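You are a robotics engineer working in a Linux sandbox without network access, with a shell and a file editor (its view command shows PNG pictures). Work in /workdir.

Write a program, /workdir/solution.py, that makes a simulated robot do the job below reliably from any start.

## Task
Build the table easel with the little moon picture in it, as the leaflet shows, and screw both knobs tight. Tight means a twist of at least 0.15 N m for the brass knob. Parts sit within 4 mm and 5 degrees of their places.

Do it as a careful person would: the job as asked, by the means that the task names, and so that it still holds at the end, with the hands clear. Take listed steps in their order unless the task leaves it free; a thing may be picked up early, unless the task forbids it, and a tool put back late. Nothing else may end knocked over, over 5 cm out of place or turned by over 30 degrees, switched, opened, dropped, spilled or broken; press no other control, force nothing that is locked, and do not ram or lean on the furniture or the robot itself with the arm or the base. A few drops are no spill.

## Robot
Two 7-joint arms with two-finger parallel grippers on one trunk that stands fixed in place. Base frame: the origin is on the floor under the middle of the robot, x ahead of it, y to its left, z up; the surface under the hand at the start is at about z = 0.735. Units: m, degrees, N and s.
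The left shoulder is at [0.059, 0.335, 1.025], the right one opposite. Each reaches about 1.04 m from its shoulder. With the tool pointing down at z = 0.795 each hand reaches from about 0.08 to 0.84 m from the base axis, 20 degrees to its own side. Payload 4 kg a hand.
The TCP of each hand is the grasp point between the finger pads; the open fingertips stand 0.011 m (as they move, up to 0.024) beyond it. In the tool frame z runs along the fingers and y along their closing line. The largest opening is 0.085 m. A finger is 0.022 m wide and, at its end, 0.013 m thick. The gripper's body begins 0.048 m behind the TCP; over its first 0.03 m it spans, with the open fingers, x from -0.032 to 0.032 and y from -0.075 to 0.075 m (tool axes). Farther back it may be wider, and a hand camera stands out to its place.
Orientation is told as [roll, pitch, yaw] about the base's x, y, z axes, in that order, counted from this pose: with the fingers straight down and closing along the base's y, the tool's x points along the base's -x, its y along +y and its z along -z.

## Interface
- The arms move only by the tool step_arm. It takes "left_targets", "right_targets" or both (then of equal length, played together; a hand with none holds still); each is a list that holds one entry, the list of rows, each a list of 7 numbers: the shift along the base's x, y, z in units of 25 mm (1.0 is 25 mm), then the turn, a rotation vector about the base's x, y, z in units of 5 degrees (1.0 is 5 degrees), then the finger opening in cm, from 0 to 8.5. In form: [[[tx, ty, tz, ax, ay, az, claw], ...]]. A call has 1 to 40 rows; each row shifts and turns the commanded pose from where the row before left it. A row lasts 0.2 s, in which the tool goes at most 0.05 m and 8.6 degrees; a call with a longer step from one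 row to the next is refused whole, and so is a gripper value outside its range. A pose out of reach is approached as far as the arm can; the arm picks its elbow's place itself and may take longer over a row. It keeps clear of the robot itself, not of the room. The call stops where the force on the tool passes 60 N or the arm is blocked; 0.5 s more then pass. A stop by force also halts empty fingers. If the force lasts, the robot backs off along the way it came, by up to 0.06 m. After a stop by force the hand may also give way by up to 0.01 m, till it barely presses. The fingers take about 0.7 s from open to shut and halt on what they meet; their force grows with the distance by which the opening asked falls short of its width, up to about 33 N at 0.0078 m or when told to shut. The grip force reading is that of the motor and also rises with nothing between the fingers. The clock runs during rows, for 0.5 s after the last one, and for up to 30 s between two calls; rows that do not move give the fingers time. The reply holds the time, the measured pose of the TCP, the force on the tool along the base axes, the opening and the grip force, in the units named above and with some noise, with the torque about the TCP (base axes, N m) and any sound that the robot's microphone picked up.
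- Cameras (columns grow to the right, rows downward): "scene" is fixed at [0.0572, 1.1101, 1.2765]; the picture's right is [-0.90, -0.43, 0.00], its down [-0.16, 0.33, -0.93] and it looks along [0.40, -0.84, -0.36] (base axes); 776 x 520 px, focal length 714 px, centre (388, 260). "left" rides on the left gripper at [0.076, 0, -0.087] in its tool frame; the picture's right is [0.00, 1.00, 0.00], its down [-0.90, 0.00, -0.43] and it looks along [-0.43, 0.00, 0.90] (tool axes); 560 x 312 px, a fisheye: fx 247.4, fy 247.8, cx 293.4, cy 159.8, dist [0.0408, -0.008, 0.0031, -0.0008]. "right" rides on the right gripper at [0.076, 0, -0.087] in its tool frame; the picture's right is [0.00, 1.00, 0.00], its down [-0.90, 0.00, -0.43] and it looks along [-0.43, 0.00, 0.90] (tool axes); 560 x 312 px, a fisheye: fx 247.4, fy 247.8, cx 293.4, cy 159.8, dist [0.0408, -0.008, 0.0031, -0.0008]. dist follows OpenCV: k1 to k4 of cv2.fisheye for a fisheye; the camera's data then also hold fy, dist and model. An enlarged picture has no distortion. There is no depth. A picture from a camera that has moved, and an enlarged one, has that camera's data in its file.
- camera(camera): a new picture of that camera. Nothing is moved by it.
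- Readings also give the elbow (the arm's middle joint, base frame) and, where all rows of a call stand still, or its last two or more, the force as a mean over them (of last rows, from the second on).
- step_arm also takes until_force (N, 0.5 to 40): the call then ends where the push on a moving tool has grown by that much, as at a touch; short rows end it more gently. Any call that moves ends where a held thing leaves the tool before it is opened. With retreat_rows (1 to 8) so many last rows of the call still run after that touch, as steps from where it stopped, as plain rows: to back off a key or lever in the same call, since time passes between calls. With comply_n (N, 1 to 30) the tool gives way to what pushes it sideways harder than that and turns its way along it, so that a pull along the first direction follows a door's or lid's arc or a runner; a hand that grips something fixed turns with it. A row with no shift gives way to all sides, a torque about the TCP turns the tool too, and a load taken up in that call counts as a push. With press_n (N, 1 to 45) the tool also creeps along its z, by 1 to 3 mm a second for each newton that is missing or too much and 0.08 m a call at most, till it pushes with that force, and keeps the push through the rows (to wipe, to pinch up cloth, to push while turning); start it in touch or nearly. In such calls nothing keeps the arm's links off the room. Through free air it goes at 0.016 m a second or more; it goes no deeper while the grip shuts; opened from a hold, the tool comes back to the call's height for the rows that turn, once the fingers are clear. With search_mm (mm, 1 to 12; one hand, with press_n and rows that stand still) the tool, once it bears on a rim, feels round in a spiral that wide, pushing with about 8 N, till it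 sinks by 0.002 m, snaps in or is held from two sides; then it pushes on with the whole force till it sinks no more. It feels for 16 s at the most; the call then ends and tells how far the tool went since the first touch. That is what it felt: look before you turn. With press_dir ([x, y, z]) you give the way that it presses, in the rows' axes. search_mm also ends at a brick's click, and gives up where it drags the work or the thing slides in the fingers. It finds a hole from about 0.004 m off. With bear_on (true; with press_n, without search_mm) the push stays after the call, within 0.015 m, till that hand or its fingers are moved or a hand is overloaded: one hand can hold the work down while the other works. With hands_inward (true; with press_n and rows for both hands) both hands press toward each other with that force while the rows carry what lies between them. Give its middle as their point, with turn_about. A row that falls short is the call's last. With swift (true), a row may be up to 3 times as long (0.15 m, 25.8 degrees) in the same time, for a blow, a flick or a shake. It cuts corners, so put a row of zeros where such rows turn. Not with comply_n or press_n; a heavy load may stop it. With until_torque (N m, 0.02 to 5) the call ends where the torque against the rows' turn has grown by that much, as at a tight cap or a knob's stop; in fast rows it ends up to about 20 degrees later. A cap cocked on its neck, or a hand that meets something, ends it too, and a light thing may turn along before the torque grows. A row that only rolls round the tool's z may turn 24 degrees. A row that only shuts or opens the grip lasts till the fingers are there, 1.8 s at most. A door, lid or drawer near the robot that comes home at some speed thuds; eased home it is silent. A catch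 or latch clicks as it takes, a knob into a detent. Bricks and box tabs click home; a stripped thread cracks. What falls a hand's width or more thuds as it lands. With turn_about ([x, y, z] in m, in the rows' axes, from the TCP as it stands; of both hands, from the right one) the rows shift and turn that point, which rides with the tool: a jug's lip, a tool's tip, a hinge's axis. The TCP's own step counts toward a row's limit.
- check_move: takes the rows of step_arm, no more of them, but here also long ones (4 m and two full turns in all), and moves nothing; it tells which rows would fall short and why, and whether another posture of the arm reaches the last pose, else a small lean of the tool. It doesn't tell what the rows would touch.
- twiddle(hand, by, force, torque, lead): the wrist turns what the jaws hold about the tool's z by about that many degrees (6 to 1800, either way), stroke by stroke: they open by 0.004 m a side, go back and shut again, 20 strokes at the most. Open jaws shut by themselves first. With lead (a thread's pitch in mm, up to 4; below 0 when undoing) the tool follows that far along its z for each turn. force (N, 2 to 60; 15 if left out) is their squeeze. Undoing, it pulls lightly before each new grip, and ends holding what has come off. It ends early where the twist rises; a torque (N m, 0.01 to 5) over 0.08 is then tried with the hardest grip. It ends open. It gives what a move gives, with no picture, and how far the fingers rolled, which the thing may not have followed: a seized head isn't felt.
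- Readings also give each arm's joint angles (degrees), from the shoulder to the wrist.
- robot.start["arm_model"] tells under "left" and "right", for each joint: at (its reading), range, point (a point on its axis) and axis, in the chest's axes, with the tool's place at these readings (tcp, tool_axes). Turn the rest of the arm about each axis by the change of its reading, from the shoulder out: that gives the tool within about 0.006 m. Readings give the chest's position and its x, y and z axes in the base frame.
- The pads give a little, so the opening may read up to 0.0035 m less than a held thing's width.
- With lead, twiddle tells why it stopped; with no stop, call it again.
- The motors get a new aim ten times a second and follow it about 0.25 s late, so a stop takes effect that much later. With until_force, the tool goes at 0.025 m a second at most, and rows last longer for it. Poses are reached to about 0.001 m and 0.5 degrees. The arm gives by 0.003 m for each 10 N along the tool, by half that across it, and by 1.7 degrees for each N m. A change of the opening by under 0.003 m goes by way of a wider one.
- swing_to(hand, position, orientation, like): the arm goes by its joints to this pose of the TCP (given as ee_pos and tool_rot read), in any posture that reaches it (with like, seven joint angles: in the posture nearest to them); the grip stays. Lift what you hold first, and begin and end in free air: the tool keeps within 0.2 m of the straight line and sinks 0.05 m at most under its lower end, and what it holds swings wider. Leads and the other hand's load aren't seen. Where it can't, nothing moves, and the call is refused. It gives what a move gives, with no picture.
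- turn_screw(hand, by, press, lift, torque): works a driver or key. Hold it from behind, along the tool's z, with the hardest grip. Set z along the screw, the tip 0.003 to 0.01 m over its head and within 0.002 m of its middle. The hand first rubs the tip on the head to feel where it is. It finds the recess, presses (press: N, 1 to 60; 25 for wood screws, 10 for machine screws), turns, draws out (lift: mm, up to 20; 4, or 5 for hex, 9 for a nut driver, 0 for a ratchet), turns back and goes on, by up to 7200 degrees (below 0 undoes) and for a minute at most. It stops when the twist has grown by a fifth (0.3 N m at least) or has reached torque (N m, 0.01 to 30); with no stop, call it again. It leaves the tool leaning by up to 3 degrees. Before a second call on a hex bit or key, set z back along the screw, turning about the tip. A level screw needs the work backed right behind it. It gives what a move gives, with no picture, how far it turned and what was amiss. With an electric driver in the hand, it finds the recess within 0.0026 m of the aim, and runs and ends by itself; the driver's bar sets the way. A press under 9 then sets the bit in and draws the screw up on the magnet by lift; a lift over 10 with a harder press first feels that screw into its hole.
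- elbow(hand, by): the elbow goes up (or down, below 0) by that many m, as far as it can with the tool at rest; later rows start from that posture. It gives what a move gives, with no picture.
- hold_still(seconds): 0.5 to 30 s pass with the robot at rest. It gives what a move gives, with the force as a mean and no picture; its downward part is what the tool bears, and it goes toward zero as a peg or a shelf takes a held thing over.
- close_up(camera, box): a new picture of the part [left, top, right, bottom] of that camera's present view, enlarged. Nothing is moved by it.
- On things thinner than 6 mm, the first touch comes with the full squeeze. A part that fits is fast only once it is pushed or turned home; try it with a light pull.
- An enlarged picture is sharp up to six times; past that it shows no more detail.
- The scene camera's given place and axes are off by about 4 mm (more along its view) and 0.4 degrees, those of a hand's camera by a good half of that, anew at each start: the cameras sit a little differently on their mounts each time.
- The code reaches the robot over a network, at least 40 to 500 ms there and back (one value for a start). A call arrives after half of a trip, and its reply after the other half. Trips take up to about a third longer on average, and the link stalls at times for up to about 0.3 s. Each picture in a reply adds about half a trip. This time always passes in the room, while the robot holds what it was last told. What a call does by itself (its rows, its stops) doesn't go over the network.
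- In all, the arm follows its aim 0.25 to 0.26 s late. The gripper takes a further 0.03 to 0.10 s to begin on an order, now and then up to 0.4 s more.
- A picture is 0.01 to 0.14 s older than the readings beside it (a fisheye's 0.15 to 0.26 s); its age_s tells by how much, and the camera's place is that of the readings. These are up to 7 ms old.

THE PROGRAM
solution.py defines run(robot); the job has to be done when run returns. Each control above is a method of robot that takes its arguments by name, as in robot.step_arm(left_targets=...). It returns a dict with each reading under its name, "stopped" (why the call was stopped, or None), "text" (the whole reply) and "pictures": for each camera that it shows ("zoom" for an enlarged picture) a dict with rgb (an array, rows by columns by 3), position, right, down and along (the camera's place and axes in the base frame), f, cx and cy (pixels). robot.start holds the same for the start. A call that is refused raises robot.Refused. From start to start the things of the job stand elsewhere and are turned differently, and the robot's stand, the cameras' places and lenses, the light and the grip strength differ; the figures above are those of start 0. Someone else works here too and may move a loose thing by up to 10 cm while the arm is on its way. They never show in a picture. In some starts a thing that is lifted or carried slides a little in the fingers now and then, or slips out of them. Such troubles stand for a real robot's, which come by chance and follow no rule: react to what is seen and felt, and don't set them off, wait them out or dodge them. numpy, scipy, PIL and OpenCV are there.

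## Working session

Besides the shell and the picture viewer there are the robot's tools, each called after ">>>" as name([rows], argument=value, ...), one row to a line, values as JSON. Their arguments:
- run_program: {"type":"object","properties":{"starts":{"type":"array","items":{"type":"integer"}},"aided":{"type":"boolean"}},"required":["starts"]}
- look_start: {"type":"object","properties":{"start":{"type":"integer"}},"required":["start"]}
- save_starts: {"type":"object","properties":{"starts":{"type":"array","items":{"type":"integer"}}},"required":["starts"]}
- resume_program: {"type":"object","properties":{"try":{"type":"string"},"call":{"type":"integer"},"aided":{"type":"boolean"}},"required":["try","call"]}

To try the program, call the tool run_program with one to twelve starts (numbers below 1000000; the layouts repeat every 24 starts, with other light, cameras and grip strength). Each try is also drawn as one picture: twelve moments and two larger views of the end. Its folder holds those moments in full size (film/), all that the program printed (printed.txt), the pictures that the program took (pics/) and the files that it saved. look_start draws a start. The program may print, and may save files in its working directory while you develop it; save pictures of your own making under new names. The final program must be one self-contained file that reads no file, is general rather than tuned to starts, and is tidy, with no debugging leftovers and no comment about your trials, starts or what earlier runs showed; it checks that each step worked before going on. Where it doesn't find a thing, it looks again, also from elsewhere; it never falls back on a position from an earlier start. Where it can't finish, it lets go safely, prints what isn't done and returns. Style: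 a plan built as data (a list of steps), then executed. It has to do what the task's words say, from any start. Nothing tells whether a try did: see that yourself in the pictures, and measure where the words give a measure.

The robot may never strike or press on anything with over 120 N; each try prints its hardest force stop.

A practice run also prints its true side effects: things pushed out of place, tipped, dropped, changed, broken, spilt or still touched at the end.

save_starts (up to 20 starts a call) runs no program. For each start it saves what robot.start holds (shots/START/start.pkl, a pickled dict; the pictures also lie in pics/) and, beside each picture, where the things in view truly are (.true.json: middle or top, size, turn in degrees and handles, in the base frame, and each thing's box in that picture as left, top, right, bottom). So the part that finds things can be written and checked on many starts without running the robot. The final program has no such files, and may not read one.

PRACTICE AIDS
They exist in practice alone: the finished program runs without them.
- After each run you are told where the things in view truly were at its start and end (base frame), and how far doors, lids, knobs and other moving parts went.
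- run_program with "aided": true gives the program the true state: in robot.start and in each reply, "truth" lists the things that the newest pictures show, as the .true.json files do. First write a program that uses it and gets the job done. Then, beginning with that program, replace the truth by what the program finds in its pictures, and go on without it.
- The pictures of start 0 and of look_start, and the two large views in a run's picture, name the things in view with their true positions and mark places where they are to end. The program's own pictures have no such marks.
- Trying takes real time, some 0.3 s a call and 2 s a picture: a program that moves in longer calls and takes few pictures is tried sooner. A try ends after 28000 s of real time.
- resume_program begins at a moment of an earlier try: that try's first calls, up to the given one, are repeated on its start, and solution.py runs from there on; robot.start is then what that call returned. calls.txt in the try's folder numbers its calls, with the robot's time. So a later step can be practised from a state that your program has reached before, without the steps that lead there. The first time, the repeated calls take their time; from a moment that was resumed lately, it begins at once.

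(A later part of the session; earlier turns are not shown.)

```bash
cd /workdir; wc -l src/*; cat build.sh; cat src/10_geometry.py src/20_shapes.py
```

```text
  153 src/10_geometry.py
  178 src/20_shapes.py
  236 src/25_vision.py
  220 src/30_arms.py
  327 src/40_workplace.py
  239 src/50_handling.py
  111 src/60_finding.py
  248 src/70_mounting.py
  136 src/80_plan.py
 1848 total
#!/bin/bash
# build.sh [dev] [extra python lines]
cd /workdir; cat src/*.py > solution.py
if [ "$1" = dev ]; then cat dev/tail.py >> solution.py; shift; for l in "$@"; do echo "$l" >> solution.py; done; fi
python3 -m py_compile solution.py
"""Build the table easel with the moon picture in it and screw both knobs tight.

The hand cameras find every part by fitting its edges; each move is simulated for reach and
clearance before it is made. PLAN, at the end of the file, lists the steps.
Units are metres, degrees and newtons; a pose is a 4 x 4 matrix in the base frame.
"""
import copy
import itertools
from collections import Counter, namedtuple
from contextlib import contextmanager

import cv2
import numpy as np
from scipy.spatial.transform import Rotation

MM = 0.001
X, Y, Z = np.eye(3)
TABLE_Z = 0.735


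class Trouble(Exception):
    """A step did not work out; it may be tried again."""


def first(results):
    """The first result that is one, or None."""
    return next(filter(None, results), None)


# ---------------------------------------------------------------- geometry

def unit(v):
    return v / (np.linalg.norm(v, axis=-1, keepdims=True) + 1e-12)


def cross(a, b):
    return a[..., [1, 2, 0]] * b[..., [2, 0, 1]] - a[..., [2, 0, 1]] * b[..., [1, 2, 0]]


def wrap(angle):
    return (angle + 180.0) % 360.0 - 180.0


def rodrigues(vector):
    return cv2.Rodrigues(np.asarray(vector, float))[0]


def rotation_vector(matrix):
    return Rotation.from_matrix(matrix[:3, :3]).as_rotvec()


def frame(position=(0, 0, 0), axes=None):
    pose = np.eye(4)
    pose[:3, 3] = position
    if axes is not None:
        pose[:3, :3] = axes
    return pose


def shift(x=0.0, y=0.0, z=0.0):
    return frame((x, y, z))


def spin(axis, angle):
    return frame(axes=rodrigues(np.radians(angle) * axis))


def inverse(pose):
    return frame(-pose[:3, 3] @ pose[:3, :3], pose[:3, :3].T)


def apply(pose, points):
    return np.asarray(points) @ pose[:3, :3].T + pose[:3, 3]


def on_table(x, y, yaw):
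    return shift(x, y, TABLE_Z) @ spin(Z, yaw)


def heading(direction):
    return np.degrees(np.arctan2(direction[1], direction[0]))


def distance(a, b):
    return np.linalg.norm(a[:3, 3] - b[:3, 3])


def angle_between(a, b):
    return np.degrees(np.arccos(np.clip(((a[:3, :3] * b[:3, :3]).sum() - 1) / 2, -1, 1)))


class Boxes:
    """A set of oriented boxes, for clearance and for lines of sight."""

    def __init__(self, poses=(), halves=()):
        self.poses = np.reshape(np.asarray(poses, float), (-1, 4, 4))
        self.halves = np.reshape(np.asarray(halves, float), (-1, 3))

    @classmethod
    def spans(cls, *spans):
        """Boxes along the axes, each given as (x0, x1, y0, y1, z0, z1) in mm."""
        ends = np.reshape(np.array(spans, float), (-1, 3, 2)) * MM
        return cls([frame(middle) for middle in ends.mean(2)], np.abs(ends[..., 1] - ends[..., 0]) / 2)

    @classmethod
    def join(cls, sets):
        sets = [cls(), *sets]
        return cls(np.concatenate([s.poses for s in sets]), np.concatenate([s.halves for s in sets]))

    def __add__(self, other):
        return Boxes.join([self, other])

    def at(self, pose):
        return Boxes(pose @ self.poses, self.halves)

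    def grown(self, by):
        return Boxes(self.poses, np.maximum(self.halves + by, 1e-5))

    def corners(self):
        signs = np.array(list(itertools.product((-1, 1), repeat=3)))
        local = signs * self.halves[:, None]
        return local @ self.poses[:, :3, :3].transpose(0, 2, 1) + self.poses[:, None, :3, 3]

    def gap(self, other, enough=0.05):
        """The least separation of the two sets, below 0 where they overlap, at most `enough`."""
        offset = self.poses[:, None, :3, 3] - other.poses[None, :, :3, 3]
        local = np.einsum('nmi,mij->nmj', offset, other.poses[:, :3, :3])
        outside = np.linalg.norm(np.maximum(np.abs(local) - other.halves, 0), axis=2)
        i, j = np.nonzero(outside - np.linalg.norm(self.halves, axis=1)[:, None] < enough)
        if not len(i):
            return enough
        a, b = self.poses[i, :3, :3].transpose(0, 2, 1), other.poses[j, :3, :3].transpose(0, 2, 1)
        crossed = cross(a[:, :, None], b[:, None]).reshape(-1, 9, 3)
        crossed = np.where(np.linalg.norm(crossed, axis=2, keepdims=True) > 1e-3, unit(crossed), a[:, :1])
        axes = np.concatenate([a, b, crossed], axis=1).transpose(0, 2, 1)
        apart = (np.abs(offset[i, j][:, None] @ axes) - self.halves[i][:, None] @ np.abs(a @ axes)
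                 - other.halves[j][:, None] @ np.abs(b @ axes))
        return min(enough, apart[:, 0].max(1).min())

    def contain(self, points):
        local = (points[None] - self.poses[:, None, :3, 3]) @ self.poses[:, :3, :3]
        return (np.abs(local) < self.halves[:, None]).all(2).any(0)

    def hide(self, points, eye):
        """For each point, whether a box lies between it and the eye."""
        axes = self.poses[:, :3, :3]
        start = (points[None] - self.poses[:, None, :3, 3]) @ axes
        way = (eye - points)[None] @ axes + 1e-12
        low, high = (-self.halves[:, None] - start) / way, (self.halves[:, None] - start) / way
        enter, leave = np.minimum(low, high).max(2), np.maximum(low, high).min(2)
        return ((enter < leave) & (leave > 0) & (enter < 1)).any(0)


# ---------------------------------------------------------------- the parts and their edges

GRAZING = 0.12
SEAT = shift(z=0.0495) @ spin(X, -10)
MAST_X = (-0.05, 0.05)
MAST_LENGTH = 0.158
STUD_LENGTH = 0.022
SOCKET_DEPTH = 0.035
PLATE = 0.012


def edge(a, b, one, other, rounding=0.0, count=None):
    """Samples along an edge: point, tangent, the normals of both faces, and (rounding, 0, 0)."""
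    count = count or max(2, round(np.sqrt(np.linalg.norm(b - a) / MM)))
    return np.array([[a + (b - a) * (k + 1) / (count + 1), unit(b - a), one, other, rounding * X]
                     for k in range(count)])


def box_edges(boxes, rounding=0.0):
    """The outer edges of a set of boxes."""
    found = []
    for pose, half in zip(boxes.poses, boxes.halves):
        for k, s, t in itertools.product(range(3), (-1, 1), (-1, 1)):
            along, one, other = np.roll(pose[:3, :3].T, -k, axis=0)
            length, out, up = np.roll(half, -k)
            middle = pose[:3, 3] + s * out * one + t * up * other
            found.append(edge(middle - length * along, middle + length * along, s * one, t * other, rounding * MM))
    found = np.concatenate(found)
    aside = 0.3 * MM * (found[:, 2] - found[:, 3])
    return found[~(boxes.contain(found[:, 0] + aside) | boxes.contain(found[:, 0] - aside))]


def figure(pose, corners, count=None):
    """The rim of a hole or a painted figure in the xy plane of a pose; corners in mm."""
    points, normal = apply(pose, np.c_[corners, np.zeros(len(corners))] * MM), pose[:3, 2]
    return np.concatenate([edge(a, b, normal, normal, count=count) for a, b in zip(points, np.roll(points, 1, 0))])


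def square(pose, side):
    return figure(pose, np.array([(-1, -1), (1, -1), (1, 1), (-1, 1)]) * side / 2)


def circle(pose, radius, count=16):
    angles = np.arange(count) * 2 * np.pi / count
    return figure(pose, np.c_[np.cos(angles), np.sin(angles)] * radius / np.cos(np.pi / count), 1)


def turned(rings, count=48):
    """Samples on a smooth round surface; a ring is (radius, height, tilt of its normal)."""
    found = []
    for (radius, height, tilt), angle in itertools.product(rings, np.arange(count) * 2 * np.pi / count):
        outward = np.array([np.cos(angle), np.sin(angle), 0])
        normal = outward * np.cos(np.radians(tilt)) + Z * np.sin(np.radians(tilt))
        found.append([(radius * outward + height * Z) * MM, 0 * X, normal, normal, 0 * X])
    return np.array(found)


def pale_wood(hue, saturation, brightness):
    return ((hue > 20) & (hue < 80) & (saturation > 0.13)) | (brightness > 1.3)


def dark_wood(hue, saturation, brightness):
    return (hue < 32) & (saturation > 0.13)


def brass(hue, saturation, brightness):
    return (hue > 32) & (hue < 60) & (saturation > 0.5)


class Shape:
    """A rigid thing: its boxes, edges and colour, how it rests, and its broad piece that shows from above."""

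    def __init__(self, name, boxes, edges, colour=None, rest=np.eye(4), inset=0.9):
        self.name, self.boxes, self.edges = name, boxes, np.concatenate(edges)
        self.colour, self.rest, self.top = colour, rest, (self, np.eye(4))
        self.inner = boxes.grown(-inset * MM)
        self.core = (self.inner.corners()[0] + self.inner.poses[0, :3, 3]) / 2
        self.middle = self.core.mean(0)

    def carrying(self, riders):
        """This shape with others fixed to it, each given with its pose in this one's frame."""
        whole = copy.copy(self)
        for shape, pose in riders:
            edges = shape.edges.copy()
            edges[:, :4] = edges[:, :4] @ pose[:3, :3].T
            edges[:, 0] += pose[:3, 3]
            whole.edges = np.concatenate([whole.edges, edges])
            whole.boxes, whole.inner = whole.boxes + shape.boxes.at(pose), whole.inner + shape.inner.at(pose)
            if shape.boxes.halves[0, 0] > 0.05 and pose[2, 3] > whole.top[1][2, 3]:
                whole.top = shape, pose
        return whole

    def outline(self, eye):
        """Points and tangents of the edges that show from an eye, in the thing's own frame."""
        points, tangents, one, other, rounding = self.edges.transpose(1, 0, 2)
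        sight = unit(eye - points)
        facing = np.array([(one * sight).sum(1), (other * sight).sum(1)])
        smooth = ~tangents.any(1)
        shown = np.where(smooth, np.abs(facing[0] - 0.02) < 0.07, facing.max(0) > GRAZING)
        tangents = np.where(smooth[:, None], unit(np.cross(one, sight)), tangents)
        rim = unit(np.cross(tangents, sight))
        rim *= np.sign((rim * (one + other)).sum(1, keepdims=True))
        bulge = np.where(facing.min(0)[:, None] < GRAZING, rim, unit(one + other))
        points = points + rounding[:, :1] * (bulge - one - other)
        shown[shown] = ~self.inner.hide(points[shown], eye)
        return points[shown], tangents[shown]


def base_shape():
    block = Boxes.spans((-75, 75, -17, 17, -40, 0)).at(SEAT)
    feet = Boxes.spans((-79, -53, -49, 81, 0, 11), (53, 79, -49, 81, 0, 11))
    bevels = box_edges(feet, 2.2)
    sockets = [square(SEAT @ shift(x), 14.4) for x in MAST_X]
    return Shape('base', block + feet, [box_edges(block), bevels[bevels[:, 0, 2] > MM], *sockets], pale_wood)


def mast_shape():
    wood, stud = Boxes.spans((-7, 7, -7, 7, 0, 158)), Boxes.spans((-2.5, 2.5, -2.5, 2.5, 158, 180))
    edges = box_edges(wood, 2.0)
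    edges[edges[:, 1, 2] != 0, 4] = 0
    thread = turned([(3, height, 0) for height in range(161, 175, 3)])
    return Shape('mast', wood + stud, [edges, thread], pale_wood, shift(z=0.007) @ spin(Y, 90))


def ledge_shape():
    boxes = Boxes.spans((-85, 85, -29, 14, 0, 12), (-85, 85, -29, -24, 12, 18))
    holes = [square(shift(x, 0, PLATE), 15.2) for x in MAST_X]
    return Shape('ledge', boxes, [box_edges(boxes), *holes], dark_wood)


def bar_shape():
    boxes = Boxes.spans((-70, 70, -29, 14, 6, 18), (-70, 70, -29, -24, 0, 6), (-70, 70, 9, 14, 0, 6))
    holes = [circle(shift(x, 0, 0.018), 4) for x in MAST_X]
    return Shape('top bar', boxes, [box_edges(boxes), *holes], pale_wood)


def picture_shape(thickness=15.0, moon_radii=(11.9, 16.4)):
    boxes = Boxes.spans((-75, 75, -thickness / 2, thickness / 2, 0, 110))
    moon = [circle(shift(-0.042, -0.0075, 0.0812) @ spin(X, 90), radius) for radius in moon_radii]
    return Shape('picture', boxes, [box_edges(boxes), *moon], rest=shift(z=0.008))


def holder_shape():
    boxes = Boxes.spans((-40, 40, -35, 35, 0, 8), (-40, 40, -18, -9, 8, 30), (-40, 40, 9, 18, 8, 30))
    return Shape('picture holder', boxes, [box_edges(boxes)])


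def knob_shape():
    side = [(12.6, height, 0) for height in (2, 5, 8, 11)]
    dome = [(12.6 * np.cos(a), 12 + 6 * np.sin(a), np.degrees(np.arctan2(12.6 * np.sin(a), 6 * np.cos(a))))
            for a in np.radians((2, 5, 9, 14, 20, 28, 38, 50, 65))]
    foot = circle(np.eye(4), 12.6, 24)
    foot[:, 2], foot[:, 3] = unit(foot[:, 0]), -Z
    return Shape('knob', Boxes.spans((-12, 12, -12, 12, 0, 18)), [turned(side + dome), foot], brass, inset=3.5)


def leaflet_shape():
    face = spin(X, -29.5) @ spin(X, 90)
    boxes = Boxes.spans((-210, 210, 0, 302, -5, 0)).at(face) + Boxes.spans(
        (-210, 210, 150, 193, 0, 262), (-210, 210, 100, 150, 0, 170), (-210, 210, 50, 100, 0, 82))
    panels = [figure(face, [(x, y), (x + 101, y), (x + 101, y + 132), (x, y + 132)], 4)
              for x in (-202, -101, 0, 101) for y in (9, 141)]
    border = figure(face, [(-210, 0), (210, 0), (210, 302), (-210, 302)], 20)
    return Shape('leaflet', boxes, [border, *panels])


def table_shape():
    """The table's top, from its front edge on, with the wall and the window sill behind it."""
    boxes = Boxes.spans((0, 440, -900, 1200, -60, 0), (440, 600, -900, 1200, -60, 1200),
                        (372, 440, -900, 1200, 108, 146))
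    return Shape('table', boxes, [edge(-0.4 * Y, 0.5 * Y, Z, -X, count=90)])


BASE, MAST, LEDGE, BAR = base_shape(), mast_shape(), ledge_shape(), bar_shape()
PICTURE, HOLDER, KNOB = picture_shape(), holder_shape(), knob_shape()
LEAFLET, TABLE = leaflet_shape(), table_shape()
```

```bash
cd /workdir; cat src/25_vision.py
```

```text
# ---------------------------------------------------------------- vision

ENOUGH_EDGES = 0.55
GLARE = 245
ON_TABLE = (20, 20, 0.05, 0.02, 0.02, 15)
COARSE = (12, 8, 5, 3, 2, 1)
FINE = (3, 2, 1.2, 0.8)
MOUNT_SPREAD = np.r_[1.7 * MM, 1.7 * MM, 3 * MM, np.radians((0.2, 0.2, 0.2))]


def twist_pose(twist):
    return frame(twist[:3], rodrigues(twist[3:]))


class View:
    """An enlarged picture. `mount` is its camera's error (shift, turn), shared by all its pictures."""

    def __init__(self, picture, mount, blockers):
        axes = np.array([picture['right'], picture['down'], picture['along']]).T
        self.given = frame(picture['position'], Rotation.from_matrix(axes).as_matrix())
        self.mount, self.blockers = mount, blockers
        self.focal, self.centre = picture['f'], np.array([picture['cx'], picture['cy']]) - 0.5
        self.image = cv2.GaussianBlur(picture['rgb'].astype(np.float32), (0, 0), 0.7)
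        pixels = self.image[::8, ::8].reshape(-1, 3)
        colourfulness = np.ptp(pixels, axis=1) / (pixels.max(1) + 1)
        dull = (colourfulness <= np.percentile(colourfulness, 50)) & (pixels.max(1) < GLARE)
        self.grey = np.median(pixels[dull], axis=0) + 1 if dull.any() else np.full(3, 200.0)

    @property
    def pose(self):
        return self.given @ twist_pose(self.mount)

    def project(self, points):
        local = apply(inverse(self.pose), points)
        return self.focal * local[..., :2] / np.maximum(local[..., 2:], 1e-4) + self.centre

    def pixels_per_mm(self, point):
        return self.focal * MM / max(apply(inverse(self.pose), point)[2], 0.08)

    def shows(self, points, blockers):
        pixels = self.project(points)
        shown = ((pixels > 5) & (pixels < np.array(self.image.shape[1::-1]) - 6)).all(1)
        shown[shown] = ~(self.blockers + blockers).hide(points[shown], self.pose[:3, 3])
        return shown

    def sample(self, pixels):
        """The colours at a two-dimensional array of pixel places."""
        return cv2.remap(self.image, pixels.astype(np.float32), None, cv2.INTER_LINEAR,
                         borderMode=cv2.BORDER_REPLICATE)

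    def tint(self, pixels):
        """Hue, saturation and brightness, relative to the grey of the picture; glare counts as very bright."""
        colours = self.sample(pixels)
        colours = colours / self.grey * (1 + (colours.max(2, keepdims=True) > GLARE))
        return cv2.split(cv2.cvtColor(colours.astype(np.float32), cv2.COLOR_RGB2HSV))

    def edges_near(self, pixels, along, window):
        """How far across its direction each edge really is, and how plainly it shows (0 to 1)."""
        steps = np.arange(-window - 2, window + 2.1, 0.5)
        across = pixels[:, None] + (along[:, ::-1] * (-1, 1))[:, None] * steps[:, None]
        profile = sum(self.sample(across + k * along[:, None]) for k in (-1.5, 0, 1.5)) / 3
        slope = np.linalg.norm(profile[:, 2:] - profile[:, :-2], axis=2) / (profile[:, 1:-1].mean(2) + 60)
        before, here, after = slope[:, :-2], slope[:, 1:-1], slope[:, 2:]
        merit = np.sqrt(here) * np.exp(-(steps[2:-2] / window) ** 2) * ((here >= before) & (here > after))
        best = np.arange(len(pixels)), merit.argmax(1)
        finer = (before - after)[best] / ((before + after - 2 * here)[best] - 1e-9) / 4
        plainness = ((here[best] - 0.025) / 0.075).clip(0, 1) * (merit[best] > 0)
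        return steps[2:-2][best[1]] + finer.clip(-1, 1), plainness


def match(shape, pose, view, blockers, window):
    """The edges of a thing in one view: points, directions in the picture, misses and weights."""
    points, tangents = shape.outline(apply(inverse(pose), view.pose[:3, 3]))
    points, tangents = apply(pose, points), tangents @ pose[:3, :3].T
    shown = view.shows(points, blockers)
    points, pixels = points[shown], view.project(points[shown])
    along = unit(view.project(points + 1e-4 * tangents[shown]) - pixels)
    misses, weights = view.edges_near(pixels, along, window) if len(points) else (np.zeros(0),) * 2
    return points, along, misses, weights


def fit(shape, pose, views, blockers, spread=ON_TABLE, pivot=None, windows=COARSE, calibrate=False):
    """Move a pose till the thing's edges lie on those in the views.

    spread (mm and degrees, in the pivot's axes) tells how far it may be off, windows (mm) how far
    to look for an edge in each round. With calibrate, the cameras' mounts are fitted too.
    """
    pivot = frame(apply(pose, shape.middle)) if pivot is None else pivot
    local, twist = inverse(pivot) @ pose, np.zeros(6)
    mounts = list({id(view.mount): view.mount for view in views}.values()) if calibrate else []
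    spread = np.r_[np.multiply(spread[:3], MM), np.radians(spread[3:]), np.tile(MOUNT_SPREAD, len(mounts))]
    for window in windows:
        found = []
        for view in views:
            width = max(2.0, window * view.pixels_per_mm(apply(pose, shape.middle)))
            points, along, miss, weight = match(shape, pose, view, blockers, width)
            camera = view.pose
            seen, across = apply(inverse(camera), points), along[:, ::-1] * (-1, 1)
            rate = view.focal / seen[:, 2:] * np.c_[across, -(across * seen[:, :2]).sum(1) / seen[:, 2]]
            push = rate @ camera[:3, :3].T @ pivot[:3, :3]
            columns = [push, np.cross(apply(inverse(pivot), points), push)]
            columns += [-np.c_[rate, np.cross(seen, rate)] * (view.mount is mount) for mount in mounts]
            found.append((np.hstack(columns), miss, weight, np.full(len(miss), width)))
        rows, misses, weights, widths = map(np.concatenate, zip(*found))
        step, state = np.zeros(len(spread)), np.concatenate([twist, *mounts])
        for scale in (1.0, 0.5, 0.3, 0.2):
            trust = weights / (1 + ((misses - rows @ step) / np.maximum(widths * scale, 0.5)) ** 2)
            step = np.linalg.solve((rows.T * trust) @ rows + np.diag(spread ** -2.0),
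                                   (rows.T * trust) @ misses - state / spread ** 2)
        for k, unknown in enumerate([twist, *mounts]):
            unknown += step[6 * k:6 * k + 6]
        pose = pivot @ twist_pose(twist) @ local
    return pose


def support(shape, pose, views, blockers, tolerance=0.6):
    """How well the views bear out a pose: the weight of the evidence, and the share of edges found."""
    hits, coloured = [], [0.5]
    for view in views:
        width = max(1.2, tolerance * view.pixels_per_mm(apply(pose, shape.middle)))
        points, _, misses, weights = match(shape, pose, view, blockers, 2 * width)
        if len(points):
            washed_out = (weights < 0.3) & (view.sample(view.project(points)[None])[0, :, 1] > GLARE)
            hits.extend((weights * np.exp(-(misses / width) ** 2 / 2))[~washed_out])
        core = apply(pose, shape.core)
        core = core[view.shows(core, blockers)]
        if shape.colour and len(core):
            coloured.extend(shape.colour(*view.tint(view.project(core)[None]))[0])
    found = sum(hits) * min(1.0, 2 * np.mean(coloured))
    return found - 0.45 * len(hits), found / max(len(hits), 25)


def best_fit(shape, guesses, views, blockers, tolerance=0.6, allowed=lambda pose: True, **options):
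    """Of several guesses, the fitted pose that the views bear out best, or None."""
    poses = list(filter(allowed, (fit(shape, guess, views, blockers, **options) for guess in filter(allowed, guesses))))
    rated = [(*support(shape, pose, views, blockers, tolerance), k) for k, pose in enumerate(poses)]
    borne_out = [(evidence, k) for evidence, share, k in rated if share > ENOUGH_EDGES]
    return poses[max(borne_out)[1]] if borne_out else None


def table_grid(area, cell, height):
    x, y = np.meshgrid(np.arange(*area[0], cell), np.arange(*area[1], cell))
    return np.dstack([x, y, np.full_like(x, TABLE_Z + height)])


def shown_on_grid(view, grid, blockers, every=4):
    coarse = grid[every // 2::every, every // 2::every]
    shown = view.shows(coarse.reshape(-1, 3), blockers).reshape(coarse.shape[:2])
    return cv2.resize(shown.astype(np.float32), grid.shape[1::-1])


def peaks(score, count, apart):
    score = score.copy()
    for _ in range(count):
        _, best, _, (column, row) = cv2.minMaxLoc(score)
        if best > 0.15:
            yield row, column
        cv2.circle(score, (column, row), apart, 0, -1)


def guess_by_outline(shape, rest, views, blockers, area, count=4, cell=0.0025):
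    """Poses at which the rim of the thing's top lies on edges in the views."""
    points = apply(rest, shape.edges[:, 0])
    tangents, one, other = (shape.edges[:, k] @ rest[:3, :3].T for k in (1, 2, 3))
    level = tangents.any(1) & (np.abs(tangents[:, 2]) < 0.3) & (np.maximum(one[:, 2], other[:, 2]) > 0.7)
    rim = level & (points[:, 2] > points[level, 2].max() - 0.007)
    middle = (points[rim].max(0) + points[rim].min(0)) / 2
    grid = table_grid(area, cell, middle[2])
    maps, seen = np.zeros((8, *grid.shape[:2]), np.float32), 0
    for view in views:
        flat, shown = np.log(view.sample(view.project(grid)) + 60), shown_on_grid(view, grid, blockers)
        gx, gy = cv2.Sobel(flat, -1, 1, 0), cv2.Sobel(flat, -1, 0, 1)
        slopes = [np.linalg.norm(gx * np.sin(a) - gy * np.cos(a), axis=2) for a in np.arange(8) * np.pi / 8]
        for k in range(8):
            plain = ((slopes[k] - slopes[k - 4] - 0.15) / 0.6).clip(0, 1).astype(np.float32)
            maps[k] += shown * cv2.GaussianBlur(cv2.dilate(plain, None), (0, 0), 0.8)
        seen = seen + shown
    pad, (rows, columns) = int(0.1 / cell), grid.shape[:2]
    maps = np.pad(maps / np.maximum(seen, 1), ((0, 0), (pad, pad), (pad, pad)))
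    yaws, scores = np.arange(0, 360, 5), []
    for yaw in yaws:
        offsets = np.round(apply(spin(Z, yaw), points[rim] - middle) / cell).astype(int) + pad
        ways = np.round((heading(tangents[rim].T) + yaw) / 22.5).astype(int) % 8
        scores.append(sum(maps[k, j:j + rows, i:i + columns] for (i, j, _), k in zip(offsets, ways)) / len(ways))
    best = yaws[np.argmax(scores, axis=0)]
    return [on_table(*grid[at][:2], best[at] + flip) @ shift(*-middle[:2]) @ rest
            for at in peaks(np.max(scores, axis=0), count, int(0.015 / cell)) for flip in (0, 180)]


def guess_by_colour(shape, rest, views, blockers, area, count=4, cell=0.0025):
    """Poses at which a small round thing lies on a spot of its colour."""
    middle = apply(rest, shape.middle)
    grid = table_grid(area, cell, middle[2])
    shown = [shown_on_grid(view, grid, blockers) for view in views]
    spots = sum(s * shape.colour(*view.tint(view.project(grid))) for s, view in zip(shown, views))
    spots = spots / np.maximum(sum(shown), 1)
    score = cv2.GaussianBlur(spots, (0, 0), 0.006 / cell) - cv2.GaussianBlur(spots, (0, 0), 0.02 / cell)
    return [on_table(*grid[at][:2], turn) @ shift(2 * MM) @ shift(*-middle[:2]) @ rest
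            for at in peaks(score, count, int(0.02 / cell)) for turn in (0, 120, 240)]


def search(shape, views, blockers, area, tolerance=0.6):
    """The pose of a thing that rests somewhere on the table, or None."""
    guess, windows = (guess_by_colour, (4, 3, 2, 1)) if shape is KNOB else (guess_by_outline, COARSE)
    top, where = shape.top
    guesses = [pose @ inverse(where) for pose in guess(top, shape.rest @ where, views, blockers, area)]
    return best_fit(shape, guesses, views, blockers, tolerance,
                    lambda pose: shape.boxes.at(pose).gap(blockers) > -6 * MM, windows=windows)


def clutter(views, known, area, cell=0.005, coarse=4):
    """Columns that hold all the colourful things on the table which are not among the known ones."""
    grid = table_grid(area, cell, 0)
    heights, verdicts = np.zeros(grid.shape[:2], np.float32), []
    for view in views:
        hue, saturation, brightness = view.tint(view.project(grid))
        colourful = (saturation > 0.25) & (brightness > 0.5) & ((hue < 185) | (hue > 260))
        colourful = cv2.dilate(cv2.erode(colourful.astype(np.float32), np.ones((2, 2))), None)
        verdicts.append((2 * colourful - 1) * (shown_on_grid(view, grid, known.grown(0.008), 1) > 0.5))
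    standing = np.ones(grid.shape[:2], bool)
    for height in np.arange(0.01, 0.14, 0.01):
        votes = []
        for view, verdict in zip(views, verdicts):
            eye = view.pose[:3, 3]
            behind = eye + (grid - eye) * (eye[2] - TABLE_Z) / (eye[2] - TABLE_Z - height)
            places = (behind - grid[0, 0])[..., :2] / cell
            votes.append(cv2.remap(verdict, places.astype(np.float32), None, cv2.INTER_NEAREST))
        filled = (np.min(votes, axis=0) >= 0) & (np.sum(votes, axis=0) >= 2)
        heights[filled & standing] = height + 0.01
        standing &= cv2.dilate(filled.astype(np.uint8), np.ones((5, 5))) > 0
    tops = cv2.dilate(heights, np.ones((coarse, coarse)), anchor=(0, 0))[::coarse, ::coarse]
    middles = grid[::coarse, ::coarse][tops > 0] + (coarse - 1) * cell / 2 * (X + Y)
    return Boxes([frame(middle) for middle in middles],
                 [(coarse * cell / 2, coarse * cell / 2, top) for top in tops[tops > 0]])
```

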